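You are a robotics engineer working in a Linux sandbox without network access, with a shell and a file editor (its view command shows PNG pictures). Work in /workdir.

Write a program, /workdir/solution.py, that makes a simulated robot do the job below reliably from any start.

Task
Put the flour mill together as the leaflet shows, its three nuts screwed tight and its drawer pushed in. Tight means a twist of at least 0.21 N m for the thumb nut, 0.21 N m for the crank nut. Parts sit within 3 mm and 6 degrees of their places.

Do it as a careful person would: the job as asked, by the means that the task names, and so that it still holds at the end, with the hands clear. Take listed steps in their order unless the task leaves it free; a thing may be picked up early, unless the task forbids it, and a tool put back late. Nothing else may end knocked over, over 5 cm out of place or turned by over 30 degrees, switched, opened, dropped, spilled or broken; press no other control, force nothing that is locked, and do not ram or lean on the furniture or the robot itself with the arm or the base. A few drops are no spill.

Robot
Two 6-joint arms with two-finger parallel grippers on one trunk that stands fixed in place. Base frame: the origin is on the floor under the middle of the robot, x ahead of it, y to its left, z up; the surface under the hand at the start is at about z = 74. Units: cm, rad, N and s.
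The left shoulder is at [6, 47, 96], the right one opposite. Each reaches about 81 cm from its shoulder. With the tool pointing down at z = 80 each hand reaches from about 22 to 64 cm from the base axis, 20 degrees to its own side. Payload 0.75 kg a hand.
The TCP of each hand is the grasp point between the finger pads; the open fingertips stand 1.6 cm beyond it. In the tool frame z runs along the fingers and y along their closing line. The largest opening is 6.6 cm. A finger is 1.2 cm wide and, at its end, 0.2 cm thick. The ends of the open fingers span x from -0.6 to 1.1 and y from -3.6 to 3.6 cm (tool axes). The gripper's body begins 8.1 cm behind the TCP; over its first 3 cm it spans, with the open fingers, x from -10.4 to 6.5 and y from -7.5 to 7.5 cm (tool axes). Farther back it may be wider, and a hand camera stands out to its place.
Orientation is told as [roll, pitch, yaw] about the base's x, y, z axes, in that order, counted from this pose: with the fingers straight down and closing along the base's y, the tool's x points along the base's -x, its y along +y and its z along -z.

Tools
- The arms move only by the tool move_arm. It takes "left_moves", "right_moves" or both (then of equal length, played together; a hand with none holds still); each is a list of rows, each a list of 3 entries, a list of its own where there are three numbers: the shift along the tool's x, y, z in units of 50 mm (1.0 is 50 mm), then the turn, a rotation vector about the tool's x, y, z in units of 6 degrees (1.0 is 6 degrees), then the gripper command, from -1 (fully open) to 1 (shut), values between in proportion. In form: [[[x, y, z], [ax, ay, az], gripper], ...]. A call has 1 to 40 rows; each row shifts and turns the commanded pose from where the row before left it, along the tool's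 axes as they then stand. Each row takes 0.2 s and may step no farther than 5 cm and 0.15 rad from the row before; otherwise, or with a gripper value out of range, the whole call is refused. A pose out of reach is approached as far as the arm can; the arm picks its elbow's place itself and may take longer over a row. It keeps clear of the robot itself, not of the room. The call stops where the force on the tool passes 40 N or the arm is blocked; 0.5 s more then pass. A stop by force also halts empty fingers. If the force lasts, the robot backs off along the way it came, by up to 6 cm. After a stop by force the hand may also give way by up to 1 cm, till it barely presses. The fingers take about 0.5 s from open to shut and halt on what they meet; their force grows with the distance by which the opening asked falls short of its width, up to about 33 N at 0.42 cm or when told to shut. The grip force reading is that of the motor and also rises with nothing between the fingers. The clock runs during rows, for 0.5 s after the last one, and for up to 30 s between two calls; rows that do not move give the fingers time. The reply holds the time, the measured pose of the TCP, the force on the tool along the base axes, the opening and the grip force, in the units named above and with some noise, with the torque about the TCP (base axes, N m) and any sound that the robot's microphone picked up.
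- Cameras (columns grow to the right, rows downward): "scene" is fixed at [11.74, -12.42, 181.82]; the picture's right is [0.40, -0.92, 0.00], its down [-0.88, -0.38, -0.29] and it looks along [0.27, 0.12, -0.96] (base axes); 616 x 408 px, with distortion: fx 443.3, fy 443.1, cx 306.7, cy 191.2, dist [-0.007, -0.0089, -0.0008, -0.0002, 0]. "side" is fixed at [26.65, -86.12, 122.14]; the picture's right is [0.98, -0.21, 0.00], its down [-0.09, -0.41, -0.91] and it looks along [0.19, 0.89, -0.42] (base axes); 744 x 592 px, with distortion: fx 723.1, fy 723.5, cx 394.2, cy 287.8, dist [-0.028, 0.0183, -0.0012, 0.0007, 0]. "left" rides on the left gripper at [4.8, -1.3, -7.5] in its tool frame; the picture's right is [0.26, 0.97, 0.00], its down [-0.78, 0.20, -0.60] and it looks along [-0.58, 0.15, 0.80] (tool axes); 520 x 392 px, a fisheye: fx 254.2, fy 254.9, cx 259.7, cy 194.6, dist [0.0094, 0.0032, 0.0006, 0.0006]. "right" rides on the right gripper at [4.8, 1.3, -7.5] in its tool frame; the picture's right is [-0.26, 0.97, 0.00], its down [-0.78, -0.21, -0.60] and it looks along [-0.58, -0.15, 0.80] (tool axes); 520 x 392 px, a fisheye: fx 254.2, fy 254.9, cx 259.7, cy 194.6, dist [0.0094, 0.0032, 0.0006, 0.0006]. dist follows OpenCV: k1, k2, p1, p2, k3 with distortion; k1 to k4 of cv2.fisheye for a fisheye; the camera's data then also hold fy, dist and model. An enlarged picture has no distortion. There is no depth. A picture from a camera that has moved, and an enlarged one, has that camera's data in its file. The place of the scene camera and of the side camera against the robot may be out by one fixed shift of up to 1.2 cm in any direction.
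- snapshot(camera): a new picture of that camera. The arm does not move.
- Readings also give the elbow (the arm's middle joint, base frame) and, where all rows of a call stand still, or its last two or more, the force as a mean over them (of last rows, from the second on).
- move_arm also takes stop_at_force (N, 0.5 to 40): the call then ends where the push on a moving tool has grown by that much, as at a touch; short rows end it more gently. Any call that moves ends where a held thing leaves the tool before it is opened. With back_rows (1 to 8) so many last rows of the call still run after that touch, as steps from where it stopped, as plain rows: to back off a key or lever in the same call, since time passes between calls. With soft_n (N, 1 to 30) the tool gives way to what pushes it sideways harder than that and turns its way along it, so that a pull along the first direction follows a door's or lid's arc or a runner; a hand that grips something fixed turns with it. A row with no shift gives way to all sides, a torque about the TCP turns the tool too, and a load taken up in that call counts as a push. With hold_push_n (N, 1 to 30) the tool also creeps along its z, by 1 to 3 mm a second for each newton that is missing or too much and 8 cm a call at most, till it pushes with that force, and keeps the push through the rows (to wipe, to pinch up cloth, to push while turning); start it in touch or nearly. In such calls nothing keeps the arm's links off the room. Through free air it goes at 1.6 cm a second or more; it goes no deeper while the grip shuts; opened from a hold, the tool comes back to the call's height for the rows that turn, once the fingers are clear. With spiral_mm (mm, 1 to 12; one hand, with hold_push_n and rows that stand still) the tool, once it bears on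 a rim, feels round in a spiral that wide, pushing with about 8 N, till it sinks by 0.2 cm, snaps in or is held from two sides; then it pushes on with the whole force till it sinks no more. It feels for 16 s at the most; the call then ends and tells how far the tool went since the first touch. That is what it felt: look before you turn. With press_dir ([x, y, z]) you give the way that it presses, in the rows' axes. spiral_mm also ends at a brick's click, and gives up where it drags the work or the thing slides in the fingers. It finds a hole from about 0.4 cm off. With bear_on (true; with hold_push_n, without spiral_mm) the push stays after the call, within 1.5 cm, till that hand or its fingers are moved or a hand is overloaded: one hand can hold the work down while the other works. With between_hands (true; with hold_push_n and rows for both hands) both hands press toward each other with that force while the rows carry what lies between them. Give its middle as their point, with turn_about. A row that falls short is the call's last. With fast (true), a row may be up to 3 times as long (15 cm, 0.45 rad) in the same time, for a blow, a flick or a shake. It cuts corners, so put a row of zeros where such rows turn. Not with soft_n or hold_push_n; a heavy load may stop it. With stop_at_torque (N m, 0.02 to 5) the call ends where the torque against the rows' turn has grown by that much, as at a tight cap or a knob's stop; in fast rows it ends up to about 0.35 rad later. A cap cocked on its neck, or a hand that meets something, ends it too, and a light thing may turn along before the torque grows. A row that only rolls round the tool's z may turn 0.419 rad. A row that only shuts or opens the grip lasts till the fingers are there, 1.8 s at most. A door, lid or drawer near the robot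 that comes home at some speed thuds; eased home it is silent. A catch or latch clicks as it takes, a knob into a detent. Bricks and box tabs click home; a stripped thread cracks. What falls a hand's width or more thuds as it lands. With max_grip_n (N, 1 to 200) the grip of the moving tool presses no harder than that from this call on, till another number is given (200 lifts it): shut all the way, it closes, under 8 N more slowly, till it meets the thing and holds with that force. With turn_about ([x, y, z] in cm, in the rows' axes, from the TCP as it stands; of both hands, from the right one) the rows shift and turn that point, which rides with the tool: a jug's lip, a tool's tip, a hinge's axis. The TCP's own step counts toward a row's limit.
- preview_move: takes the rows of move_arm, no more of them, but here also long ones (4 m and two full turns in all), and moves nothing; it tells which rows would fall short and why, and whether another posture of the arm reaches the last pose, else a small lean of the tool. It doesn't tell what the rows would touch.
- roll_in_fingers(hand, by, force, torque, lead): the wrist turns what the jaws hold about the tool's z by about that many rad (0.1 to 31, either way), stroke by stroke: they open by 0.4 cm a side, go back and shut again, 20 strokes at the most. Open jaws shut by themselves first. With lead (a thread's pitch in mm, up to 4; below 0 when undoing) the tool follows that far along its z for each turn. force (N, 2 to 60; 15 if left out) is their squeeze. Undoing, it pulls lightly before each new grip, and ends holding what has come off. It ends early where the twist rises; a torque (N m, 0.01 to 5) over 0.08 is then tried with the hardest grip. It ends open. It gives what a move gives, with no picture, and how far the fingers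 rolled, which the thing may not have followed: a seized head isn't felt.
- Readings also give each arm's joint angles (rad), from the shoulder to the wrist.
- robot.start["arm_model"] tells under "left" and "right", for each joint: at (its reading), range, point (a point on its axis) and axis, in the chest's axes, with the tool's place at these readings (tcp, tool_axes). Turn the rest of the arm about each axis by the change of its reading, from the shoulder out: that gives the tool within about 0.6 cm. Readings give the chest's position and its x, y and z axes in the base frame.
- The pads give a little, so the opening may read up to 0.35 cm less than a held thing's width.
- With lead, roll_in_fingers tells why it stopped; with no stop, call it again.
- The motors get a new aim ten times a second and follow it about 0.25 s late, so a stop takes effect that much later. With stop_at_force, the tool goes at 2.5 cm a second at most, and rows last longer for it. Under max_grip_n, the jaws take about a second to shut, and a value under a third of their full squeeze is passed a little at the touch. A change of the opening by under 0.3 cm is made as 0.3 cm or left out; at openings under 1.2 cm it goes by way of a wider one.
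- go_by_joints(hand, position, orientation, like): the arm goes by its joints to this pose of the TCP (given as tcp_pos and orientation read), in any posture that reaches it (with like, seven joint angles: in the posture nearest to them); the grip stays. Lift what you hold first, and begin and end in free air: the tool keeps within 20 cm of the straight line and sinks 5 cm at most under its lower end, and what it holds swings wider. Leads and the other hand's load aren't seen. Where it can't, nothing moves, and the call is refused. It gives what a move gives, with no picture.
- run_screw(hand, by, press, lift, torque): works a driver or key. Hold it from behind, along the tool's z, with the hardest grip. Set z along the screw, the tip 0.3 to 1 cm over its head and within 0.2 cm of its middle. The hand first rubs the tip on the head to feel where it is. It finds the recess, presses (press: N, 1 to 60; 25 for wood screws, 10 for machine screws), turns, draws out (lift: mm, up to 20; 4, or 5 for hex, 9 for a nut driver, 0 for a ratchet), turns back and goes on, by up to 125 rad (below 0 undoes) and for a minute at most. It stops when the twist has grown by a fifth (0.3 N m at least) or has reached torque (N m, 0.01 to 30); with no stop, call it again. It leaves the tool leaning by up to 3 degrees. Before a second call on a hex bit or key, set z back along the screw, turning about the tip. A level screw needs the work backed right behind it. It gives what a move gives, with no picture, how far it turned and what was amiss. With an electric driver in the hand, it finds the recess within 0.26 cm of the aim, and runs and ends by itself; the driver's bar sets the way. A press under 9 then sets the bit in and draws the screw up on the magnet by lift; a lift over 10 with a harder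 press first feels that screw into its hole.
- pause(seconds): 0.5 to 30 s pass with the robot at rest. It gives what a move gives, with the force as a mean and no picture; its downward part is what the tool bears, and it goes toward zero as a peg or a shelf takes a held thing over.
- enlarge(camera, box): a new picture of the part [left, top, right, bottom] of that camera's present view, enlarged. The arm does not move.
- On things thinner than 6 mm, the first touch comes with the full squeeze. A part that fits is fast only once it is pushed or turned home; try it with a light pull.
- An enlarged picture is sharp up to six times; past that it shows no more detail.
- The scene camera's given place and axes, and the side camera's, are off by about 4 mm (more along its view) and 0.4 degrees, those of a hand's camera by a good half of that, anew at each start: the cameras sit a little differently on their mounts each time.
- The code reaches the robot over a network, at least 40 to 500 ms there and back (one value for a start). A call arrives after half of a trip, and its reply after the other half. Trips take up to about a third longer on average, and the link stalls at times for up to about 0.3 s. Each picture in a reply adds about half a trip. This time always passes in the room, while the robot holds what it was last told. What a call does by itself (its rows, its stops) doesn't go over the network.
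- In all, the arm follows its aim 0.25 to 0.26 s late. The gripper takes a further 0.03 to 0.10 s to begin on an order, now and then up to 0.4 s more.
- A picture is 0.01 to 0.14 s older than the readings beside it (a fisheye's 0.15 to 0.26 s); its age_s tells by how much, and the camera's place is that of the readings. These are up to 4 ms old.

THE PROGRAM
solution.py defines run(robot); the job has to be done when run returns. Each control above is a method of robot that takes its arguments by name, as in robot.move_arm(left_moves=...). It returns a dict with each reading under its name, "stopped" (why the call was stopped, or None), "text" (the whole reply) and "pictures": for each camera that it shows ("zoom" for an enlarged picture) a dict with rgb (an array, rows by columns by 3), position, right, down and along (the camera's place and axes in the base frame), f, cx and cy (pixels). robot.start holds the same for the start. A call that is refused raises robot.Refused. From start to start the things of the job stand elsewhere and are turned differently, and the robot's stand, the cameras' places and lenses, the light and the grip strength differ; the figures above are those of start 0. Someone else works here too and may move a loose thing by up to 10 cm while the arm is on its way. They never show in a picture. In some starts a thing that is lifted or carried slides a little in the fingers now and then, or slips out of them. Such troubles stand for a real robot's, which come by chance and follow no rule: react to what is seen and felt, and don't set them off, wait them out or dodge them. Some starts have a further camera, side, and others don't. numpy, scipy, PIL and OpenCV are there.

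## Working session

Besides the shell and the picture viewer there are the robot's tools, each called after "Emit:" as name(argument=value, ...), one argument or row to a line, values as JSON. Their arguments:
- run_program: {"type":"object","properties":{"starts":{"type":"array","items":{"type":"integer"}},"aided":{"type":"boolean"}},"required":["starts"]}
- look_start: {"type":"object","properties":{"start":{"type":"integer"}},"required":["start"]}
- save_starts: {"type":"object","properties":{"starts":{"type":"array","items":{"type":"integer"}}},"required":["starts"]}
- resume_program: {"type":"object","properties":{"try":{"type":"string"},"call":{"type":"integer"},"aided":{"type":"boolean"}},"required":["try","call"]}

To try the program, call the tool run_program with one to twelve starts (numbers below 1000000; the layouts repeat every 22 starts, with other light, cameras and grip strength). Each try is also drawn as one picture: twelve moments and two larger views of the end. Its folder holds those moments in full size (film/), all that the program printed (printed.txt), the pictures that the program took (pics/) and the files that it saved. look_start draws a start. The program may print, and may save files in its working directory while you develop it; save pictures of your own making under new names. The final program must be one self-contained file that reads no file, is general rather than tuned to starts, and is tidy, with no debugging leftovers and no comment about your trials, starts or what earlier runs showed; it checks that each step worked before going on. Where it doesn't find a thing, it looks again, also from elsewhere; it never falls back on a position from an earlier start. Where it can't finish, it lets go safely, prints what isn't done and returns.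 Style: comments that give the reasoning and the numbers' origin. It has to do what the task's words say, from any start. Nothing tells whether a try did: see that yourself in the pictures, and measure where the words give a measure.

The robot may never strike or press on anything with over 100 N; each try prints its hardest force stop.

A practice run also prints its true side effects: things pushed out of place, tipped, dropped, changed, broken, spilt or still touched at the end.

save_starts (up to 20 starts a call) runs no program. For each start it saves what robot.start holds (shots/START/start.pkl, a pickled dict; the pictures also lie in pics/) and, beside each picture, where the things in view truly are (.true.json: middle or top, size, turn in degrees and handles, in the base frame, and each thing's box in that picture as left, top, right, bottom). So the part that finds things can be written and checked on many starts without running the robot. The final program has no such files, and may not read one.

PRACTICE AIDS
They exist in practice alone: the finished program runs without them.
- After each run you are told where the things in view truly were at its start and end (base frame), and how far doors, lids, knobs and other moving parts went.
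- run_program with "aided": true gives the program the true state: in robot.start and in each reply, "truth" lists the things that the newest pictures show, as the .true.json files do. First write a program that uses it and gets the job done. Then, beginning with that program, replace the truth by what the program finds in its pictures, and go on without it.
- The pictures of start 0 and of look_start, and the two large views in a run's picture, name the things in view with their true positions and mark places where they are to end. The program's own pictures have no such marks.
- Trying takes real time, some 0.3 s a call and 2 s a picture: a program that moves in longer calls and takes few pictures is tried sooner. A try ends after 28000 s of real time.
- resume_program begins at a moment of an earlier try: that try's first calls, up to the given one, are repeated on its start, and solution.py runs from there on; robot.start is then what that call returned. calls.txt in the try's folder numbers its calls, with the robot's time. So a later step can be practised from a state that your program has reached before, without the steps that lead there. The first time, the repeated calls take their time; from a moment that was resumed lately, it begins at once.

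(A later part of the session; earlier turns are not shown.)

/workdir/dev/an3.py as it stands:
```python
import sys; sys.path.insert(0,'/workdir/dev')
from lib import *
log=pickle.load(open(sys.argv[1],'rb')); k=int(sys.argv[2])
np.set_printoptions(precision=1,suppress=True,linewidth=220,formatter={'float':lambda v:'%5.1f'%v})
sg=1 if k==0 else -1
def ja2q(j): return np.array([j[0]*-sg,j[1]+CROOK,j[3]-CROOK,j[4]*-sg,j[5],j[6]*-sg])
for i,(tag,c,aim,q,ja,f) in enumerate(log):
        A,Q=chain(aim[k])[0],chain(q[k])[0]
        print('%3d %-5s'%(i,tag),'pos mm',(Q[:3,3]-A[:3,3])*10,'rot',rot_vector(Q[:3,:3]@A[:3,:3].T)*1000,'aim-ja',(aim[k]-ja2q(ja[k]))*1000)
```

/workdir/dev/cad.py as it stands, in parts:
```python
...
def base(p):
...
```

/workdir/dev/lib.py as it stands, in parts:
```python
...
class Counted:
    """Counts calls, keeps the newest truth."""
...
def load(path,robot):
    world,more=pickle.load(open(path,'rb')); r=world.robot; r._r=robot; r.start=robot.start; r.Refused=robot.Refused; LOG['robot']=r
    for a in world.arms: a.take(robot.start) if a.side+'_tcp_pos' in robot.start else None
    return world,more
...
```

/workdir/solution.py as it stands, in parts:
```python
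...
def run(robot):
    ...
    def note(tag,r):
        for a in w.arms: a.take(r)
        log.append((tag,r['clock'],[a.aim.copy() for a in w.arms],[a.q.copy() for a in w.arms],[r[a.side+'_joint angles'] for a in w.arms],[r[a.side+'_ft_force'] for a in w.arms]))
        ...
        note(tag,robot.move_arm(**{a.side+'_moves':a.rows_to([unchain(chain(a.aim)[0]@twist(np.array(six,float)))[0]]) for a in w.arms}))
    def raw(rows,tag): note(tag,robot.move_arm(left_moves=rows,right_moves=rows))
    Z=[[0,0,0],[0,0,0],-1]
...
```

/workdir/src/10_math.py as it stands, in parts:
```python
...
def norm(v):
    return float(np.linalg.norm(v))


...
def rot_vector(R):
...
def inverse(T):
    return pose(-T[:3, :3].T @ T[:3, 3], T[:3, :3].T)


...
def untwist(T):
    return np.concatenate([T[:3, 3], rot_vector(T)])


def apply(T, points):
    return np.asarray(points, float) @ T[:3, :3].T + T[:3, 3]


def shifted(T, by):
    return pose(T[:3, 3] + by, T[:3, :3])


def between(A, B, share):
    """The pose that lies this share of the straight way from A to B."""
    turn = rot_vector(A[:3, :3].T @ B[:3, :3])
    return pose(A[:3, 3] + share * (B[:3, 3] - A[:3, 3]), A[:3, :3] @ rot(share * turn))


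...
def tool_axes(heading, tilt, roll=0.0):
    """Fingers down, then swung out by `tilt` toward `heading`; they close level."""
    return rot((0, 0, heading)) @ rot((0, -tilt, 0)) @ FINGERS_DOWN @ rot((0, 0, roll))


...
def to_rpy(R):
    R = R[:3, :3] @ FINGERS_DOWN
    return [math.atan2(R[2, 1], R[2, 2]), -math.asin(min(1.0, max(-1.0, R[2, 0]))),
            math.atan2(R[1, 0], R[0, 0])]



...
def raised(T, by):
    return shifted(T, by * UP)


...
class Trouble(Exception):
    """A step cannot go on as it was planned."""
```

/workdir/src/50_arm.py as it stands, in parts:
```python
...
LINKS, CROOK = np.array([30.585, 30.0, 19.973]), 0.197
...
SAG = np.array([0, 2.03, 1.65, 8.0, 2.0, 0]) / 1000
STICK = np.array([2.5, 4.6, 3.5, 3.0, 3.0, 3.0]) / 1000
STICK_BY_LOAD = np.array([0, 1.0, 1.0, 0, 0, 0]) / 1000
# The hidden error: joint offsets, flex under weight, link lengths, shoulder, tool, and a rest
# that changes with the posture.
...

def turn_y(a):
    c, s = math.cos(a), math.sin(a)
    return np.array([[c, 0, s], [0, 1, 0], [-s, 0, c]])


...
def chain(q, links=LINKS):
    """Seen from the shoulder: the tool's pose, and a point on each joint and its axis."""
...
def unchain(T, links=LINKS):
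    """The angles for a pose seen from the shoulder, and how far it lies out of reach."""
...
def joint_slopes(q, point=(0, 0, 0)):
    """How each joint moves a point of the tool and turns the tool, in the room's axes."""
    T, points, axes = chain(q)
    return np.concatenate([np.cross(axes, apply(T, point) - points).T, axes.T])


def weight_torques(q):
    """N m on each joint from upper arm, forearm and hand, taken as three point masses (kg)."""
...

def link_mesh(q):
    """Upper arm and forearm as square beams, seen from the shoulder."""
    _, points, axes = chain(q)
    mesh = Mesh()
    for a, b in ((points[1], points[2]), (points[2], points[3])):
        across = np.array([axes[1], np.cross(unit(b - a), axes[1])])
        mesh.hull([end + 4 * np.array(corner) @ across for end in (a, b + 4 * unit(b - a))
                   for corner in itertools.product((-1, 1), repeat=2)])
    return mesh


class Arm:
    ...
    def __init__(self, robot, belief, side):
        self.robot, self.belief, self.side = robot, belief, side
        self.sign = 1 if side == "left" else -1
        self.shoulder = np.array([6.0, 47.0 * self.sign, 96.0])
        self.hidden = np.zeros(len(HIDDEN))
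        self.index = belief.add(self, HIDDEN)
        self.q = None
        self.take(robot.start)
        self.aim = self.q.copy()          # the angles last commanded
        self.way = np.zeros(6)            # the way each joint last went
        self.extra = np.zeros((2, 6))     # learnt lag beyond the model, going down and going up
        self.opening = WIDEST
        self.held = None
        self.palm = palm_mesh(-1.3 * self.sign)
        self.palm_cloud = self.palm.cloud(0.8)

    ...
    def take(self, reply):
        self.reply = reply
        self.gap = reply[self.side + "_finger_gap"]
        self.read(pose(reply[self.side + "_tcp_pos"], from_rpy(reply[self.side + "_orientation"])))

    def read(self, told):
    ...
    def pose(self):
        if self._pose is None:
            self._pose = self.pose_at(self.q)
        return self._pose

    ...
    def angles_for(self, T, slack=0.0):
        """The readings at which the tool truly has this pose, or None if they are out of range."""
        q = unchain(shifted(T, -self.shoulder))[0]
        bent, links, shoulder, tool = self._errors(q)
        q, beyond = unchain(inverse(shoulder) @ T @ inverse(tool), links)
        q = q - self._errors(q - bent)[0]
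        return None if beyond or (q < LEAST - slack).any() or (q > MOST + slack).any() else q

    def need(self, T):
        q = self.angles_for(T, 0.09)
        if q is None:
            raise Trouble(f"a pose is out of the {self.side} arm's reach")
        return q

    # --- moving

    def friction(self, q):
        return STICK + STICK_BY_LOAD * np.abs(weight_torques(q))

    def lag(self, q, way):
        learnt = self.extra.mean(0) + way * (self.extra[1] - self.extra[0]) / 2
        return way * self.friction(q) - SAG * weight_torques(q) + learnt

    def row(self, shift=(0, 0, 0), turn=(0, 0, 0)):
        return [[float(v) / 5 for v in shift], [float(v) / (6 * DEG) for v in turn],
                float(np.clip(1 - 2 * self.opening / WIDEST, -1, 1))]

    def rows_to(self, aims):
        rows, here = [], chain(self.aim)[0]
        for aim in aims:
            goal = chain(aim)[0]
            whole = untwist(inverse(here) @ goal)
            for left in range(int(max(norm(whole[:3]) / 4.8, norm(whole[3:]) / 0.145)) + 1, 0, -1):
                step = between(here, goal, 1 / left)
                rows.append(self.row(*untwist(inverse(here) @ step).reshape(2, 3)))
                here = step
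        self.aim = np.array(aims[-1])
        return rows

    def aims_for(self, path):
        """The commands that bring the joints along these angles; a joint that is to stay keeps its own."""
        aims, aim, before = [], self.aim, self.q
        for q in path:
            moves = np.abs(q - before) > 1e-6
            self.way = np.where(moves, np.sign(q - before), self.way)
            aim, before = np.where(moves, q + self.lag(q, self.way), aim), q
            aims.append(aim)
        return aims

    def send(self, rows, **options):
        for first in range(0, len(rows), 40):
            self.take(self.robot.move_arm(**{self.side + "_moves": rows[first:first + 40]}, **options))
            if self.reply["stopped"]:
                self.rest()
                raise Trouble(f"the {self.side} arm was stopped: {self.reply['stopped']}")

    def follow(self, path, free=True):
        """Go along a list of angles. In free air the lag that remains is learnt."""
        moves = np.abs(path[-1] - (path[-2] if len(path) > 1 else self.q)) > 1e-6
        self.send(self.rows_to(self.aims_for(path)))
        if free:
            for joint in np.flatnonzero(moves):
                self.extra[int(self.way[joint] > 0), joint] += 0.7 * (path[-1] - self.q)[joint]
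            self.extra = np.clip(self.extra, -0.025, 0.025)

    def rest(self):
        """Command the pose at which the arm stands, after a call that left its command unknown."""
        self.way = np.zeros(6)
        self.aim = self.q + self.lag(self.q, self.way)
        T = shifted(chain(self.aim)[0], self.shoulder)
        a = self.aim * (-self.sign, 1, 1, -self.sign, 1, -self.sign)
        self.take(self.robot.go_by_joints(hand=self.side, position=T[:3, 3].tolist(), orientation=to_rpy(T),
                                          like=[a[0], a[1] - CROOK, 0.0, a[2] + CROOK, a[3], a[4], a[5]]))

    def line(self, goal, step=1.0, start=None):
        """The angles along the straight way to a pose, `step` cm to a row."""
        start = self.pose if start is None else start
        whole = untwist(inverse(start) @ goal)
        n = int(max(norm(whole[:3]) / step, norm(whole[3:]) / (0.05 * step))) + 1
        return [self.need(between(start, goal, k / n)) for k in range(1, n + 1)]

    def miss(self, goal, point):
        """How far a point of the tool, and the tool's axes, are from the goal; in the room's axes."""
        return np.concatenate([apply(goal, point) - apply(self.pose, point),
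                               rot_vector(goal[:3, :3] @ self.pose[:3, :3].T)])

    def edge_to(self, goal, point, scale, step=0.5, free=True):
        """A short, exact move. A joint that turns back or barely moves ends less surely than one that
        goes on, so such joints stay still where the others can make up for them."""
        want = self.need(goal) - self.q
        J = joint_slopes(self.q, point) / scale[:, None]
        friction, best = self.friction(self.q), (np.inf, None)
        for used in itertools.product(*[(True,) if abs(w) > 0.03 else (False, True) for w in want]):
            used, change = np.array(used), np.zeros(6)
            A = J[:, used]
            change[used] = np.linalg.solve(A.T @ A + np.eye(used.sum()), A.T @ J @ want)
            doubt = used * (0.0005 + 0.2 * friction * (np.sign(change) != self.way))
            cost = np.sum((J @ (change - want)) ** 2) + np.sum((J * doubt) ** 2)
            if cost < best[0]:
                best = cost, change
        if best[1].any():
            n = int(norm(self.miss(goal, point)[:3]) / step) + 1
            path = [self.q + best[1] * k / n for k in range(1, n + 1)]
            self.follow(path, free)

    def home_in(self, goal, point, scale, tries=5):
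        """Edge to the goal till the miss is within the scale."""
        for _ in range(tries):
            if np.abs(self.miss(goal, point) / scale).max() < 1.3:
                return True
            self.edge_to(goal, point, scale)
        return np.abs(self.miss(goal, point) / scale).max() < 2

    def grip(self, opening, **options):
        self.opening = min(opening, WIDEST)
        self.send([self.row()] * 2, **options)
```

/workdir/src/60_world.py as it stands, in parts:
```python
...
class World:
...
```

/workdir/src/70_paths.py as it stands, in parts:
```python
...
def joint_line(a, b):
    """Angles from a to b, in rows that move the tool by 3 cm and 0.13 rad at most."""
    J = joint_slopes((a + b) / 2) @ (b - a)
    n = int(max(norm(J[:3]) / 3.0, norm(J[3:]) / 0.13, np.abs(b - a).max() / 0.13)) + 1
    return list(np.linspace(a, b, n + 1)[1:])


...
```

```bash
cd /workdir; python dev/an3.py runs/019_start0/log.pkl 0 | grep -v away;  python dev/an3.py runs/019_start0/log.pkl 1 | grep -v away
```

```text
  0 shift pos mm [  2.9  -0.8 -10.1] rot [ 12.2  16.8   2.6] aim-ja [ -1.6 -26.4   4.2  -2.7   1.8   0.9]
  1 shift pos mm [  1.8  -0.3  -9.9] rot [ 12.2  16.8   2.6] aim-ja [ -1.6 -23.4  -0.8  -0.7   3.8  -0.1]
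  2 shift pos mm [  1.8  -1.5  -9.6] rot [ 12.2  16.8   2.6] aim-ja [  1.4 -25.4   0.2  -4.7   1.8   4.9]
  3 shift pos mm [  2.5  -0.7 -10.0] rot [ 12.2  16.8   2.6] aim-ja [  0.4 -26.4   0.2  -0.7   3.8  -0.1]
  4 shift pos mm [  2.6   0.2  -9.5] rot [ 12.2  16.8   2.6] aim-ja [ -1.6 -23.4   0.2  -0.7  -0.2  -0.1]
  5 shift pos mm [  2.3  -0.5 -10.7] rot [ 12.2  16.8   2.6] aim-ja [ -1.6 -25.4  -0.8  -0.7   5.8  -0.1]
  6 shift pos mm [  2.8  -0.9  -9.6] rot [ 11.7  17.5   2.0] aim-ja [  0.4 -26.4   4.2  -2.7   1.8   0.9]
  7 shift pos mm [  2.6  -0.2 -10.2] rot [ 12.2  16.8   2.6] aim-ja [ -1.6 -25.4   0.2  -0.7   1.8  -0.1]
  8 shift pos mm [  2.2  -0.6 -10.6] rot [ 12.2  16.8   2.6] aim-ja [  0.4 -25.4  -0.8  -2.7   5.8   0.9]
  9 shift pos mm [  2.2  -0.0 -10.4] rot [ 12.2  16.8   2.6] aim-ja [ -1.6 -23.4  -0.8  -0.7   3.8  -0.1]
 10 shift pos mm [  2.2   0.2 -10.0] rot [ 12.2  16.8   2.6] aim-ja [ -1.6 -23.4  -0.8  -0.7   1.8  -2.1]
 11 shift pos mm [  2.0  -0.7 -10.6] rot [ 12.2  16.8   2.6] aim-ja [  0.4 -25.4  -0.8  -2.7   5.8   0.9]
 12 turn  pos mm [  0.5   0.3 -10.6] rot [ 10.7  23.2  -1.4] aim-ja [ -1.6 -21.4  -2.8   4.3  -1.2  -7.1]
 13 turn  pos mm [  0.4   0.4 -10.1] rot [ 15.2  22.6   0.9] aim-ja [ -1.6 -21.4  -0.8  -0.7  -5.2  -0.1]
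 14 turn  pos mm [  0.6  -0.0 -10.2] rot [ 13.7  21.3  -3.1] aim-ja [ -1.6 -21.4  -0.8   2.3  -3.2  -6.1]
 15 turn  pos mm [  0.8   0.1 -10.3] rot [ 15.9  23.3  -1.1] aim-ja [ -1.6 -23.4   0.2  -2.7  -7.2  -0.1]
 16 turn  pos mm [  1.3   0.5  -9.9] rot [ 17.2  26.4  -4.2] aim-ja [ -3.6 -26.4   6.2   0.3 -15.2  -7.1]
 17 turn  pos mm [  1.4   0.2  -9.6] rot [ 16.8  28.4   1.6] aim-ja [ -1.6 -26.4   7.2  -0.7 -14.2   2.9]
 18 turn  pos mm [  1.5   0.4  -9.6] rot [ 10.7  26.3  -5.1] aim-ja [ -6.6 -25.4   4.2  13.3 -10.2 -14.1]
 19 turn  pos mm [  0.8  -0.4 -10.2] rot [ 16.0  23.2  -4.1] aim-ja [ -1.6 -25.4   4.2   0.3  -8.2  -7.1]
 20 turn  pos mm [  0.8  -0.0  -9.9] rot [ 16.4  25.8  -2.2] aim-ja [ -1.6 -25.4   4.2  -0.7 -10.2  -2.1]
 21 turn  pos mm [  1.4   0.1  -9.8] rot [ 12.2  24.5   0.6] aim-ja [ -3.6 -23.4   0.2   2.3  -5.2  -4.1]
 22 turn  pos mm [  0.5   0.8 -10.3] rot [ 13.8  25.8  -1.4] aim-ja [ -3.6 -21.4  -0.8   4.3  -8.2  -6.1]
 23 turn  pos mm [  0.5  -0.0 -10.1] rot [ 18.0  23.9  -3.5] aim-ja [ -1.6 -23.4   4.2  -2.7 -12.2  -2.1]
 25 two   pos mm [  1.2   0.2  -9.8] rot [ 12.6  19.4   1.4] aim-ja [ -1.6 -21.4  -0.8  -0.7  -0.2  -0.1]
 27 two   pos mm [  2.1   0.1  -9.8] rot [ 11.6  20.6   0.3] aim-ja [ -3.6 -25.4   0.2   0.3  -0.2  -2.1]
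 29 two   pos mm [  1.9  -0.6 -10.2] rot [ 12.1  20.0   2.9] aim-ja [ -1.6 -25.4   0.2   0.3   1.8  -0.1]
 31 two   pos mm [  1.2   0.1  -9.9] rot [ 10.1  19.3   0.3] aim-ja [ -1.6 -21.4  -2.8   0.3  -0.2  -2.1]
 33 two   pos mm [  2.1   0.2 -10.1] rot [ 10.1  19.3   0.3] aim-ja [ -3.6 -23.4  -0.8   0.3   1.8  -4.1]
 35 two   pos mm [  2.8   0.1 -10.0] rot [ 10.6  18.7   2.9] aim-ja [ -3.6 -25.4   0.2   2.3  -0.2  -4.1]
 37 two   pos mm [  2.4  -0.2  -9.9] rot [ 11.6  20.6   0.3] aim-ja [ -3.6 -26.4   2.2   0.3  -0.2  -2.1]
 39 two   pos mm [  2.0   0.7  -9.6] rot [ 10.6  18.7   2.9] aim-ja [ -5.6 -21.4  -0.8   2.3  -1.2  -4.1]
  0 shift pos mm [ -0.4   0.5 -14.1] rot [-25.1  29.7  -3.4] aim-ja [ -2.5 -29.5 -10.6   2.6   2.3  -7.1]
  1 shift pos mm [ -1.1   0.1 -13.5] rot [-25.1  29.7  -3.4] aim-ja [ -2.5 -25.5 -14.6   2.6   0.3  -7.1]
  2 shift pos mm [ -0.3  -0.1 -13.5] rot [-25.6  28.4  -5.4] aim-ja [ -1.5 -29.5 -10.6   2.6   0.3  -5.1]
  3 shift pos mm [ -0.7  -0.1 -13.1] rot [-24.7  28.7  -4.4] aim-ja [ -2.5 -25.5 -12.6   2.6  -0.7  -7.1]
  4 shift pos mm [ -1.8   0.5 -13.6] rot [-25.0  29.7  -5.4] aim-ja [ -4.5 -25.5 -14.6   2.6   0.3  -8.1]
  5 shift pos mm [ -0.8   0.1 -12.7] rot [-25.0  29.7  -5.4] aim-ja [ -2.5 -25.5 -10.6   2.6  -0.7  -7.1]
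  6 shift pos mm [ -1.2   0.0 -13.2] rot [-25.0  29.7  -5.4] aim-ja [ -2.5 -25.5 -12.6   2.6   0.3  -7.1]
  7 shift pos mm [ -1.1  -0.4 -13.3] rot [-25.0  29.7  -5.4] aim-ja [ -2.5 -25.5 -14.6   2.6   0.3  -7.1]
  8 shift pos mm [ -0.5  -0.7 -13.8] rot [-25.0  29.7  -5.4] aim-ja [ -1.5 -25.5 -14.6   2.6   0.3  -5.1]
  9 shift pos mm [ -0.9  -0.3 -13.7] rot [-25.0  29.7  -5.4] aim-ja [ -2.5 -25.5 -14.6   2.6   2.3  -7.1]
 10 shift pos mm [ -0.9  -0.9 -12.9] rot [-25.0  29.7  -5.4] aim-ja [ -1.5 -24.5 -12.6   2.6  -0.7  -5.1]
 11 shift pos mm [ -0.5  -0.6 -13.1] rot [-24.7  28.7  -3.4] aim-ja [ -1.5 -25.5 -12.6   2.6  -0.7  -5.1]
 12 turn  pos mm [  0.9   0.4  -9.0] rot [-21.1  21.5   1.6] aim-ja [ -1.5 -25.5   1.4   4.6  -6.7  -0.1]
 13 turn  pos mm [  0.7   0.9  -9.3] rot [-20.7  17.4   3.5] aim-ja [ -4.5 -24.5  -1.6   5.6  -2.7  -1.1]
 14 turn  pos mm [  0.9   0.7  -9.0] rot [-22.3  22.2  -6.4] aim-ja [ -2.5 -27.5   3.4   4.6  -7.7  -7.1]
 15 turn  pos mm [  0.8   1.1  -9.1] rot [-22.0  21.2  -0.5] aim-ja [ -4.5 -25.5   1.4   5.6  -6.7  -3.1]
 16 turn  pos mm [  0.9   0.8  -8.1] rot [-22.7  23.0   1.6] aim-ja [ -2.5 -27.5   6.4   4.6 -11.7  -0.1]
 17 turn  pos mm [  0.1   0.9  -9.0] rot [-23.9  20.5   1.5] aim-ja [ -4.5 -25.5   1.4   5.6  -6.7  -3.1]
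 18 turn  pos mm [  0.3   0.8  -9.4] rot [-21.3  19.3  -3.5] aim-ja [ -4.5 -25.5  -0.6   5.6  -4.7  -7.1]
 19 turn  pos mm [  0.7   0.7  -9.6] rot [-24.0  23.7  -2.4] aim-ja [ -1.5 -27.5   3.4   2.6  -7.7  -3.1]
 20 turn  pos mm [  0.6   0.9  -9.1] rot [-21.1  21.5   1.6] aim-ja [ -2.5 -25.5   1.4   4.6  -6.7  -1.1]
 21 turn  pos mm [  0.7   0.7  -8.5] rot [-19.7  17.7   1.5] aim-ja [ -2.5 -24.5  -0.6   4.6  -4.7  -1.1]
 22 turn  pos mm [  1.0   0.7  -8.8] rot [-21.1  21.5   1.6] aim-ja [ -2.5 -25.5   3.4   4.6  -6.7  -1.1]
 23 turn  pos mm [  1.3   1.0  -8.7] rot [-23.2  18.6   1.5] aim-ja [ -4.5 -27.5   3.4   7.6  -6.7  -1.1]
 25 two   pos mm [ -0.5  -0.2 -13.3] rot [-25.7  25.2   2.6] aim-ja [ -2.5 -25.5 -12.6   4.6   2.3  -0.1]
 27 two   pos mm [ -0.4  -0.9 -13.2] rot [-22.8  26.2  -0.4] aim-ja [  0.5 -24.5 -15.6   0.6   4.3  -0.1]
 29 two   pos mm [ -0.5  -0.3 -13.1] rot [-22.8  26.2  -0.4] aim-ja [ -1.5 -24.5 -14.6   0.6   4.3  -1.1]
 31 two   pos mm [ -0.3  -0.2 -13.1] rot [-22.8  26.2  -0.4] aim-ja [ -1.5 -25.5 -12.6   0.6   2.3  -1.1]
 33 two   pos mm [  0.3  -0.5 -13.9] rot [-22.8  26.2  -0.4] aim-ja [  0.5 -25.5 -14.6   0.6   6.3  -0.1]
 35 two   pos mm [ -0.6  -0.3 -13.5] rot [-22.8  26.2  -0.4] aim-ja [ -1.5 -24.5 -15.6   0.6   4.3  -1.1]
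 37 two   pos mm [ -0.6   0.0 -13.3] rot [-22.8  26.2  -0.4] aim-ja [ -2.5 -25.5 -14.6   0.6   4.3  -1.1]
 39 two   pos mm [ -0.8  -0.4 -13.5] rot [-22.8  26.2  -0.4] aim-ja [ -1.5 -24.5 -15.6   0.6   4.3  -0.1]
```

```bash
cd /workdir; python - <<'EOF'
s=open('solution.py').read()
i=s.index("    def raw(")
s=s[:i]+'''    def base(steps,tag): note(tag,robot.move_arm(**{a.side+'_moves':a.rows_to([unchain(shifted(chain(a.aim)[0],d))[0] for d in np.cumsum(steps,0)]) for a in w.arms}))
    for k in range(12): base([2.5*UP,0*UP,0*UP,-1.25*UP,-1.25*UP],'z')
    for k in range(20): base([-0.2*UP],'z2')
    X=np.array([1,0,0.])
    for k in range(12): base([2.5*X,0*UP,0*UP,-1.25*X,-1.25*X],'x')
    pickle.dump(log,open('log.pkl','wb'))
'''
open('solution.py','w').write(s)
EOF
```

```text
(no output)
```

Emit:
run_program(
  starts=[0],
)

```text
start 0: the program ran to its end; ended at 58 s after 48 calls; force stops 0; side effects: none; picture: runs/020_start0/film.png
truly, at the start (base frame, cm): flour mill base middle [46.5, -2.0, 83.5], turned -92.0 degrees; flour drawer middle [38.0, -36.5, 76.2], turned 87.0 degrees; bushing middle [46.3, 39.1, 76.9], turned -93.0 degrees; bushing middle [46.0, 33.1, 76.9], turned -93.0 degrees; spindle middle [52.5, 22.8, 82.1], turned -93.0 degrees; cone burr middle [45.1, 25.7, 77.6], turned -93.0 degrees; burr housing middle [29.4, -10.7, 76.3], turned -30.0 degrees; hopper middle [39.7, -24.7, 76.6], turned -153.0 degrees; spacer middle [53.8, 38.8, 80.4], turned -93.0 degrees; spacer middle [53.5, 32.8, 80.4], turned -93.0 degrees; bridge bar middle [38.5, 33.5, 77.2], turned -93.0 degrees; crank middle [48.8, -26.3, 76.9], turned 87.0 degrees; thumb nut middle [34.8, 11.6, 74.7], turned 65.0 degrees; thumb nut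 middle [30.4, 1.7, 74.7], turned -32.0 degrees; crank nut middle [38.4, 21.5, 77.3], turned 87.0 degrees; mill parts board middle [45.9, 30.1, 76.0], turned -93.0 degrees
truly, at the end (base frame, cm): flour mill base middle [46.5, -2.0, 83.5], turned -92.0 degrees; flour drawer middle [38.0, -36.5, 76.2], turned 87.0 degrees; bushing middle [46.3, 39.1, 76.9], turned -93.0 degrees; bushing middle [46.0, 33.1, 76.9], turned -93.0 degrees; spindle middle [52.5, 22.8, 82.1], turned -93.0 degrees; cone burr middle [45.1, 25.7, 77.6], turned -93.0 degrees; burr housing middle [29.4, -10.7, 76.3], turned -30.0 degrees; hopper middle [39.7, -24.7, 76.6], turned -153.0 degrees; spacer middle [53.8, 38.8, 80.4], turned -93.0 degrees; spacer middle [53.5, 32.8, 80.4], turned -93.0 degrees; bridge bar middle [38.5, 33.5, 77.2], turned -93.0 degrees; crank middle [48.8, -26.3, 76.9], turned 87.0 degrees; thumb nut middle [34.8, 11.6, 74.7], turned 65.0 degrees; thumb nut middle [30.4, 1.7, 74.7], turned -32.0 degrees; crank nut middle [38.4, 21.5, 77.3], turned 87.0 degrees; mill parts board middle [45.9, 30.1, 76.0], turned -93.0 degrees
```

```bash
cd /workdir; paste <(python dev/an3.py runs/020_start0/log.pkl 0 | cut -c1-60)  <(python dev/an3.py runs/020_start0/log.pkl 1 | cut -c10-60)
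```

```text
  0 z     pos mm [ -1.2  -0.0  -2.0] rot [  6.7   7.8  -2.2]	 pos mm [  1.0   0.4  -7.6] rot [-15.3  17.3  -0.4]
  1 z     pos mm [ -1.2   0.2  -2.5] rot [  5.6   9.1   0.7]	 pos mm [  0.3   0.1  -7.5] rot [-17.8  18.4  -0.4]
  2 z     pos mm [ -0.9   0.2  -2.2] rot [  6.2   8.5   1.3]	 pos mm [  0.4   0.2  -7.4] rot [-15.3  17.3  -0.4]
  3 z     pos mm [ -0.9   0.1  -2.2] rot [  6.2   8.5   1.3]	 pos mm [  0.3   0.1  -7.4] rot [-15.3  17.3  -0.4]
  4 z     pos mm [ -1.2   0.2  -2.5] rot [  6.2   8.5  -0.7]	 pos mm [  0.2   0.0  -7.3] rot [-15.3  17.3  -0.4]
  5 z     pos mm [ -0.9  -0.0  -2.1] rot [  6.7   7.8  -2.2]	 pos mm [  0.9   0.6  -5.4] rot [-13.3  14.8  -0.4]
  6 z     pos mm [ -0.1  -0.3  -2.0] rot [  5.2   6.6  -2.2]	 pos mm [  0.5   0.4  -6.5] rot [-14.6  15.4  -0.4]
  7 z     pos mm [ -0.7   0.1  -2.7] rot [  5.9  10.4   0.1]	 pos mm [  0.5   0.4  -6.1] rot [-14.6  15.4  -0.4]
  8 z     pos mm [ -0.7   0.1  -2.6] rot [  5.9  10.4   0.1]	 pos mm [  0.3   0.3  -6.6] rot [-14.6  15.4  -0.4]
  9 z     pos mm [ -0.5  -0.1  -2.0] rot [  6.2   8.5  -2.7]	 pos mm [  0.5   0.5  -6.2] rot [-13.3  14.8  -0.4]
 10 z     pos mm [ -0.4  -0.0  -2.1] rot [  5.7   9.1  -1.3]	 pos mm [  0.1   0.0  -5.9] rot [-14.9  16.3  -0.4]
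 11 z     pos mm [  0.0   0.1  -2.3] rot [  5.2   6.6   1.8]	 pos mm [  0.3   0.2  -5.7] rot [-13.3  14.8  -0.4]
 12 z2    pos mm [ -0.4  -0.0  -2.0] rot [  5.2   6.6   1.8]	 pos mm [  0.4   0.2  -5.7] rot [-12.6  12.9  -0.4]
 13 z2    pos mm [ -0.5   0.4  -1.5] rot [  5.2   6.6   1.8]	 pos mm [  0.3   0.4  -5.2] rot [-12.6  12.9  -0.4]
 14 z2    pos mm [ -0.2   0.3  -1.7] rot [  5.2   6.6   1.8]	 pos mm [  0.3   0.3  -4.5] rot [-12.6  12.9  -0.4]
 15 z2    pos mm [ -0.7   0.3  -2.1] rot [  6.7   7.9   1.8]	 pos mm [  0.2   0.3  -4.8] rot [-12.3  12.0  -0.4]
 16 z2    pos mm [ -0.6   0.5  -1.9] rot [  6.7   7.9   1.8]	 pos mm [ -0.1   0.1  -5.5] rot [-12.6  12.9  -0.4]
 17 z2    pos mm [ -0.7   0.3  -1.8] rot [  5.2   6.6   1.8]	 pos mm [ -0.6  -0.1  -5.2] rot [-12.6  12.9  -0.4]
 18 z2    pos mm [ -0.7   0.6  -1.8] rot [  5.2   6.6   1.8]	 pos mm [ -0.7  -0.3  -5.3] rot [-12.6  12.9  -0.4]
 19 z2    pos mm [  0.1  -0.2  -1.2] rot [  5.2   6.6   1.8]	 pos mm [ -0.7  -0.1  -5.2] rot [-12.6  12.9  -0.4]
 20 z2    pos mm [ -0.6  -0.0  -2.0] rot [  4.1   7.8   0.7]	 pos mm [ -0.8  -0.3  -4.7] rot [-12.3  12.0  -0.4]
 21 z2    pos mm [ -0.7  -0.1  -1.5] rot [  5.7   9.1  -1.3]	 pos mm [ -0.7  -0.3  -4.3] rot [-10.4  12.6  -0.4]
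 22 z2    pos mm [ -0.5  -0.1  -1.4] rot [  4.1   7.8  -1.3]	 pos mm [ -0.9   0.4  -3.9] rot [ -9.0   8.9  -0.4]
 23 z2    pos mm [ -0.3  -0.0  -1.1] rot [  4.1   7.8  -1.3]	 pos mm [ -1.1   0.1  -4.2] rot [ -9.0   8.9   1.6]
 24 z2    pos mm [ -0.7   0.1  -1.4] rot [  4.1   7.8  -1.3]	 pos mm [ -0.9   0.2  -3.3] rot [ -8.7   7.9   1.6]
 25 z2    pos mm [ -1.2   0.6  -2.5] rot [  6.4   9.7  -0.3]	 pos mm [ -1.2   0.4  -3.1] rot [ -8.7   7.9   1.6]
 26 z2    pos mm [ -1.4   0.3  -2.1] rot [  5.7   9.1  -0.3]	 pos mm [ -1.5   0.2  -3.2] rot [ -8.7   7.9   1.6]
 27 z2    pos mm [ -1.3   0.7  -1.8] rot [  5.7   9.1  -1.3]	 pos mm [ -1.2   0.3  -2.4] rot [ -6.1   6.7   1.6]
 28 z2    pos mm [ -1.1   0.6  -1.7] rot [  5.2   6.6  -0.2]	 pos mm [ -1.6   0.0  -2.2] rot [ -6.8   8.6   1.6]
 29 z2    pos mm [ -1.0   0.4  -1.9] rot [  5.2   6.6  -0.2]	 pos mm [ -1.2   0.2  -2.0] rot [ -5.5   4.9   1.6]
 30 z2    pos mm [ -1.0   0.4  -1.5] rot [  5.2   6.6  -0.2]	 pos mm [ -1.9  -0.4  -2.1] rot [ -5.5   4.9   1.6]
 31 z2    pos mm [ -0.7   0.3  -2.0] rot [  5.2   6.6  -0.2]	 pos mm [ -1.5   0.1  -1.2] rot [ -4.8   3.0   1.6]
 32 x     pos mm [  0.4   0.8 -10.0] rot [ 12.2  24.5   0.6]	 pos mm [ -0.4   0.2  -9.4] rot [-16.7  21.0   1.6]
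 33 x     pos mm [ -0.3   0.9  -9.6] rot [ 12.2  24.5   0.6]	 pos mm [ -0.3   0.0  -9.8] rot [-16.7  21.0   1.6]
 34 x     pos mm [  0.5   0.7  -9.6] rot [ 12.2  24.5   0.6]	 pos mm [ -0.7   0.0  -9.5] rot [-16.7  21.0   1.6]
 35 x     pos mm [  0.6   0.5  -9.0] rot [ 12.2  24.5   0.6]	 pos mm [  0.0   0.9  -8.6] rot [-16.7  21.0   1.6]
 36 x     pos mm [ -0.9   0.2  -9.0] rot [ 12.2  24.5   0.6]	 pos mm [  0.2   0.7  -8.1] rot [-16.7  21.0   1.6]
 37 x     pos mm [ -0.4   0.7  -9.5] rot [ 12.2  24.5   0.6]	 pos mm [  0.6   0.0  -8.0] rot [-16.7  21.0   1.6]
 38 x     pos mm [ -1.0   1.5  -9.1] rot [ 12.2  24.5   0.6]	 pos mm [  0.8   0.2  -8.3] rot [-16.7  21.0   1.6]
 39 x     pos mm [ -0.5   1.5  -9.4] rot [ 12.2  24.5   0.6]	 pos mm [  0.2   0.5  -8.1] rot [-16.7  21.0   1.6]
 40 x     pos mm [ -0.7   1.0  -9.8] rot [ 12.2  24.5   0.6]	 pos mm [  0.9   0.8  -8.7] rot [-16.7  21.0   1.6]
 41 x     pos mm [ -1.0   0.9  -9.7] rot [ 12.3  24.5  -1.4]	 pos mm [ -0.2   0.4  -8.4] rot [-16.7  21.0   1.6]
 42 x     pos mm [ -1.3   0.6  -9.2] rot [ 12.2  24.5   0.6]	 pos mm [  0.9   0.5  -7.6] rot [-16.7  21.0   1.6]
 43 x     pos mm [ -1.1   0.7  -9.4] rot [ 12.2  24.5   0.6]	 pos mm [ -0.1   0.6  -7.8] rot [-16.7  21.0   1.6]
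```

```bash
cd /workdir; cat > dev/an6.py <<'EOF'
import sys; sys.path.insert(0,'/workdir/dev')
from lib import *
np.set_printoptions(precision=1,suppress=True,linewidth=220,formatter={'float':lambda v:'%5.1f'%v})
for r in ('015_start0','015_start3'):
  log=pickle.load(open('runs/%s/log.pkl'%r,'rb'))
  for k in (0,1):
    d=np.array([l[2][k]-l[3][k] for l in log])*1000
    up,dn,up10,dn10,dslow=d[122:134].mean(0),d[142:154].mean(0),d[156:162].mean(0),d[164:170].mean(0),d[90:114].mean(0)
    tau=weight_torques(log[1][3][k])
    print(r,k,'tau',tau,'f3',(up-dn)/2,'f10',(up10-dn10)/2,'c',(up+dn)/2,'slow',(up+dn)/2-dslow)
EOF
python dev/an6.py
```

```text
015_start0 0 tau [  0.0   5.7   5.2   0.2   0.6  -0.0] f3 [  2.4   9.8   5.9   2.1   2.3   0.3] f10 [  2.3   9.2   7.0   3.6   3.1   1.6] c [ -2.7  -6.2 -19.5  -1.8  -4.4  -2.1] slow [ -1.7   7.8   3.3   8.3  -0.9 -10.1]
015_start0 1 tau [  0.0   6.4   4.8   0.1   0.2   0.0] f3 [  2.9  10.2   6.0   1.8   2.9   2.7] f10 [  2.3  11.3   6.3   2.5   5.4   3.1] c [ -4.7  -4.3  -8.0   2.6  -4.6  -9.2] slow [ -0.8  11.9   1.5   2.5   2.7  -1.5]
015_start3 0 tau [  0.0   5.5   5.2   0.2   0.6   0.0] f3 [  2.8  11.0   5.3   1.7   1.0   2.3] f10 [  2.0   8.5   7.7   3.5   3.6   2.6] c [ -1.6  -4.5 -20.8  -4.5  -3.5  -1.4] slow [  0.9   9.1   2.3   2.4   0.1  -0.5]
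015_start3 1 tau [  0.0   6.3   4.8   0.1   0.2   0.0] f3 [  3.0  11.6   5.4   1.1   4.0   4.4] f10 [  0.8  13.3   5.4   2.4   5.5   2.0] c [ -3.7  -3.6  -9.0   1.5  -4.5  -5.8] slow [  0.8  15.2  -1.4   2.7   5.2   1.3]
```

```bash
cd /workdir; python - <<'EOF'
s=open('src/50_arm.py').read()
s=s.replace('''STICK = np.array([2.5, 4.6, 3.5, 3.0, 3.0, 3.0]) / 1000
STICK_BY_LOAD = np.array([0, 1.0, 1.0, 0, 0, 0]) / 1000
''','''STICK = np.array([2.5, 4.6, 3.5, 2.3, 3.0, 2.3]) / 1000
STICK_BY_LOAD = np.array([0, 1.0, 0.55, 0, 0, 0]) / 1000
STIFFNESS = np.array([43, 265, 227, 10.4, 37, 10.4])       # N m per rad, from how the tool yields
''')
s=s.replace('''def link_mesh(q):''','''def play(q):
    """The least and the most by which the commands can lead the joints without moving them."""
    torques = weight_torques(q)
    friction = STICK + STICK_BY_LOAD * np.abs(torques)
    return -SAG * torques - friction, -SAG * torques + friction


def link_mesh(q):''')
s=s.replace('''        self.aim = self.q.copy()          # the angles last commanded
        self.way = np.zeros(6)            # the way each joint last went
        self.extra = np.zeros((2, 6))     # learnt lag beyond the model, going down and going up
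''','''        self.aim = self.q.copy()          # the angles that the motors aim at, as far as they can be told
''')
i=s.index("    # --- moving")
s=s[:i]+'''    # --- moving

    def row(self, shift=(0, 0, 0), turn=(0, 0, 0)):
        return [[float(v) / 5 for v in shift], [float(v) / (6 * DEG) for v in turn],
                float(np.clip(1 - 2 * self.opening / WIDEST, -1, 1))]

    def rows_to(self, aims):
        rows, here = [], chain(self.aim)[0]
        for aim in aims:
            goal = chain(aim)[0]
            whole = untwist(inverse(here) @ goal)
            for left in range(int(max(norm(whole[:3]) / 4.8, norm(whole[3:]) / 0.145)) + 1, 0, -1):
                step = between(here, goal, 1 / left)
                rows.append(self.row(*untwist(inverse(here) @ step).reshape(2, 3)))
                here = step
        self.aim = np.array(aims[-1])
        return rows

    def aims_for(self, path):
        """The commands that bring the joints along these angles; a joint that is to stay keeps its own."""
        aims, aim, before = [], self.aim, self.q
        for q in path:
            least, most = play(q)
            aim, before = np.where(q > before, q + most, np.where(q < before, q + least, aim)), q
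            aims.append(aim)
        return aims

    def send(self, rows, **options):
        for first in range(0, len(rows), 40):
            self.take(self.robot.move_arm(**{self.side + "_moves": rows[first:first + 40]}, **options))
            if self.reply["stopped"]:
                self.rest()
                raise Trouble(f"the {self.side} arm was stopped: {self.reply['stopped']}")

    def learn(self, before, expected, share):
        """In free air, joints that end elsewhere than expected tell where their motors truly aim."""
        self.aim = self.aim + share * (expected != before) * (self.q - expected)
        self.aim = np.clip(self.aim, *(self.q + edge for edge in play(self.q)))

    def follow(self, path, free=True):
        """Go along a list of angles."""
        before = self.q
        self.send(self.rows_to(self.aims_for(path)))
        if free:
            self.learn(before, path[-1], 0.9)

    def rest(self):
        """Command the pose at which the arm stands, after a call that left its command unknown."""
        self.aim = self.q + np.mean(play(self.q), 0)
        T = shifted(chain(self.aim)[0], self.shoulder)
        a = self.aim * (-self.sign, 1, 1, -self.sign, 1, -self.sign)
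        self.take(self.robot.go_by_joints(hand=self.side, position=T[:3, 3].tolist(), orientation=to_rpy(T),
                                          like=[a[0], a[1] - CROOK, 0.0, a[2] + CROOK, a[3], a[4], a[5]]))

    def line(self, goal, step=1.0, start=None):
        """The angles along the straight way to a pose, `step` cm to a row."""
        start = self.pose if start is None else start
        whole = untwist(inverse(start) @ goal)
        n = int(max(norm(whole[:3]) / step, norm(whole[3:]) / (0.05 * step))) + 1
        return [self.need(between(start, goal, k / n)) for k in range(1, n + 1)]

    def miss(self, goal, point):
        """How far a point of the tool, and the tool's axes, are from the goal; in the room's axes."""
        return np.concatenate([apply(goal, point) - apply(self.pose, point),
                               rot_vector(goal[:3, :3] @ self.pose[:3, :3].T)])

    def shift_rows(self, steps):
        """Rows that shift the command by these steps in the room, and do not turn it."""
        T = chain(self.aim)[0]
        self.aim = unchain(shifted(T, np.sum(steps, 0)))[0]
        return [self.row(step @ T[:3, :3]) for step in np.asarray(steps, float)]

    def inch(self, way, point, free=True):
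        """Move a point of the tool a short way, to about 0.3 mm.

        The robot takes turns of the tool in steps of 0.01 rad, which throws the joints off by a
        millimetre or two. So this only shifts the command, by what the joints' friction calls for.
        Returns how far the point has stayed behind.
        """
        before, start = self.q, apply(self.pose, point)
        least, most = play(before)
        J = joint_slopes(before, point)[:3]
        by_shift = np.linalg.inv(joint_slopes(self.aim))[:, :3]
        best = np.array(way, float)
        for reach in (0.25, 0.12, 0.06, 0.03, 0.012):
            trials = best + reach * LATTICE
            aims = self.aim + trials @ by_shift.T
            ends = np.clip(before, aims - most, aims - least)
            cost = (np.square(((ends - before) @ J.T - way) * (1, 1, 0.35)).sum(1)
                    + 0.002 * np.square(trials - way).sum(1))
            best, expected = trials[cost.argmin()], ends[cost.argmin()]
        n = int(norm(best) / 0.4) + 1
        self.send(self.shift_rows([best / n] * n))
        if free:
            self.learn(before, expected, 0.6)
        return start + J @ (expected - before) - apply(self.pose, point)

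    def grip(self, opening, **options):
        self.opening = min(opening, WIDEST)
        self.send([self.row()] * 2, **options)
'''
s=s.replace('''def turn_y(a):''','''LATTICE = np.array(list(itertools.product(range(-3, 4), repeat=3)), float)


def turn_y(a):''',1)
open('src/50_arm.py','w').write(s)
EOF
cat > solution.py <<'EOF'
import sys; sys.path.insert(0,'/workdir/dev')
import lib
from lib import *
def run(robot):
    robot=Counted(robot); w=World(robot); w.surroundings=[]
    L,R=w.arms
    for a in w.arms: a.rest()
    rng=np.random.default_rng(0); tip=np.array([.5,0,2.5]); E=[]
    R.follow(joint_line(R.q,R.need(pose((27,-52,110),tool_axes(0,0)))))
    for k in range(14):
        while True:
            G=pose((rng.uniform(30,48),rng.uniform(0,25),rng.uniform(97,103)),tool_axes(rng.uniform(-80,-20)*DEG,rng.choice([0,25,35,42])*DEG))
            if L.angles_for(raised(G,3)) is not None and L.angles_for(G) is not None: break
        L.follow(joint_line(L.q,L.need(raised(G,3))))
        L.follow(L.line(raised(G,1.2),0.6)); s='%2d'%k+str((L.miss(raised(G,1.2),tip)[:3]*10).round(1))
        for h in (0.8,0.5,0.25,0.1,-0.2):
            L.inch(L.miss(raised(G,h),tip)[:3],tip); m=L.miss(raised(G,h),tip); s+=str((m[:3]*10).round(1)); E.append(m)
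            if h==0.8: robot.pause(seconds=1)
        print(s,(m[3:]/DEG).round(1))
    E=np.array(E).reshape(-1,5,6); print(np.sqrt((E**2).mean(0))*[10,10,10,57,57,57])
EOF
```

```text
(no output)
```

Emit:
run_program(
  starts=[0],
)

```text
start 0: the program ran to its end; ended at 132 s after 115 calls; force stops 0; side effects: none; picture: runs/021_start0/film.png
truly, at the start (base frame, cm): flour mill base middle [46.5, -2.0, 83.5], turned -92.0 degrees; flour drawer middle [38.0, -36.5, 76.2], turned 87.0 degrees; bushing middle [46.3, 39.1, 76.9], turned -93.0 degrees; bushing middle [46.0, 33.1, 76.9], turned -93.0 degrees; spindle middle [52.5, 22.8, 82.1], turned -93.0 degrees; cone burr middle [45.1, 25.7, 77.6], turned -93.0 degrees; burr housing middle [29.4, -10.7, 76.3], turned -30.0 degrees; hopper middle [39.7, -24.7, 76.6], turned -153.0 degrees; spacer middle [53.8, 38.8, 80.4], turned -93.0 degrees; spacer middle [53.5, 32.8, 80.4], turned -93.0 degrees; bridge bar middle [38.5, 33.5, 77.2], turned -93.0 degrees; crank middle [48.8, -26.3, 76.9], turned 87.0 degrees; thumb nut middle [34.8, 11.6, 74.7], turned 65.0 degrees; thumb nut middle [30.4, 1.7, 74.7], turned -32.0 degrees; crank nut middle [38.4, 21.5, 77.3], turned 87.0 degrees; mill parts board middle [45.9, 30.1, 76.0], turned -93.0 degrees
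truly, at the end (base frame, cm): flour mill base middle [46.5, -2.0, 83.5], turned -92.0 degrees; flour drawer middle [38.0, -36.5, 76.2], turned 87.0 degrees; bushing middle [46.3, 39.1, 76.9], turned -93.0 degrees; bushing middle [46.0, 33.1, 76.9], turned -93.0 degrees; spindle middle [52.5, 22.8, 82.1], turned -93.0 degrees; cone burr middle [45.1, 25.7, 77.6], turned -93.0 degrees; burr housing middle [29.4, -10.7, 76.3], turned -30.0 degrees; hopper middle [39.7, -24.7, 76.6], turned -153.0 degrees; spacer middle [53.8, 38.8, 80.4], turned -93.0 degrees; spacer middle [53.5, 32.8, 80.4], turned -93.0 degrees; bridge bar middle [38.5, 33.5, 77.2], turned -93.0 degrees; crank middle [48.8, -26.3, 76.9], turned 87.0 degrees; thumb nut middle [34.8, 11.6, 74.7], turned 65.0 degrees; thumb nut middle [30.4, 1.7, 74.7], turned -32.0 degrees; crank nut middle [38.4, 21.5, 77.3], turned 87.0 degrees; pusher middle [36.1, -63.8, 79.6], turned -90.0 degrees
 0[-1.7 -0.9 -0.6][-1.1 -1.2 -0.8][1.  0.8 0. ][0.5 0.6 0.7][0.2 0.4 0.2][-0.1 -0.4 -0.7] [0.4 0.1 0. ]
 1[-0.   0.1  0.6][-0.5  0.4 -0.2][0.4 0.1 0.5][0.7 0.7 1.7][-0.4  0.2  0.2][-0.5 -0.3 -1. ] [ 0.1 -0.   0.2]
 2[-1.1 -1.8  1.6][1.1 1.5 0. ][ 0.4  0.4 -0.7][ 0.3 -0.4  0.4][-0.1 -0.2  0.5][-0.5  0.2 -0.3] [-0.3 -0.1 -0.4]
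 3[-0.6  0.8  0.2][-0.2  0.1 -0.6][ 0.2 -0.5  0.9][-0.2  0.  -0.9][0.  0.  1.2][ 0.3 -0.4 -0.1] [-0.1 -0.1 -0.2]
 4[-1.4 -0.5 -0.3][0.  0.6 1. ][1.1 0.4 1. ][ 0.7  0.1 -0.1][-0.2  0.6 -0.7][-0.5  0.   0.8] [-0.2 -0.2 -0.4]
 5[-0.4  0.2 -1.8][ 0.4 -0.2  1. ][0.2 0.2 0.1][-0.   0.4 -0.5][-0.7  0.1  0.2][-0.3 -0.2 -0.8] [0.1 0.3 0.5]
 6[1.2 0.7 0.8][0.4 0.4 0.3][ 0.4  0.1 -0.6][-0.3  0.1  0.3][ 0.2 -0.   0.4][ 0.4 -0.2  0.1] [-0.5 -0.   0.4]
 7[-0.1  1.8 -0.7][ 0.6  0.3 -0.3][-0.2  0.4  1. ][-0.3 -0.4 -0.2][-0.6 -0.7 -0.3][-0.8 -0.4 -0.8] [ 0.2 -0.  -0.1]
 8[-0.3  0.2 -0.9][-0.6 -0.   0.5][-0.3 -1.   0.8][ 0.2 -0.1  0.4][0.9 0.3 0.4][-0.3 -0.2  0.1] [ 0.1 -0.1 -0.3]
 9[-0.4  0.4 -1.6][-0.5  0.3  0.6][-0.5 -0.2  1. ][ 0.3 -0.4 -0.5][-0.4  0.5 -1.8][ 0.5 -0.3  1.3] [ 0.2  0.3 -0.1]
10[ 0.3  0.7 -0.2][ 0.3 -0.2 -0. ][-0.2 -0.4  0.9][-0.4 -0.1  0.8][-0.4 -0.2 -0.5][-0.6 -0.2 -0.8] [ 0.4 -0.3 -0.3]
11[-0.6  0.5 -1.2][-0.4 -0.2  0.4][-0.7 -0.3  0.4][ 0.1 -0.6  0.8][0.2 0.4 1.1][ 0.2  0.3 -1.2] [-0.2  0.  -0.3]
12[ 0.1 -0.3 -1.7][-0.3  0.   0.5][ 0.2 -0.5  1.3][-0.  -0.7 -0.1][-0.2  0.2 -0.3][0.3 0.4 0.4] [ 0.4 -0.2 -0.1]
13[ 1.5  0.  -0.5][-0.2  0.6  0.4][ 0.4 -0.3  0.6][-0.5 -0.   0.4][-0.5 -0.  -0.8][ 0.3 -0.4  0.5] [ 0.1 -0.1  0.1]
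[[0.55 0.59 0.56 0.29 0.18 0.31]
 [0.52 0.45 0.78 0.31 0.21 0.3 ]
 [0.39 0.42 0.7  0.26 0.22 0.34]
 [0.43 0.34 0.76 0.27 0.27 0.31]
 [0.42 0.3  0.73 0.25 0.17 0.3 ]]
```

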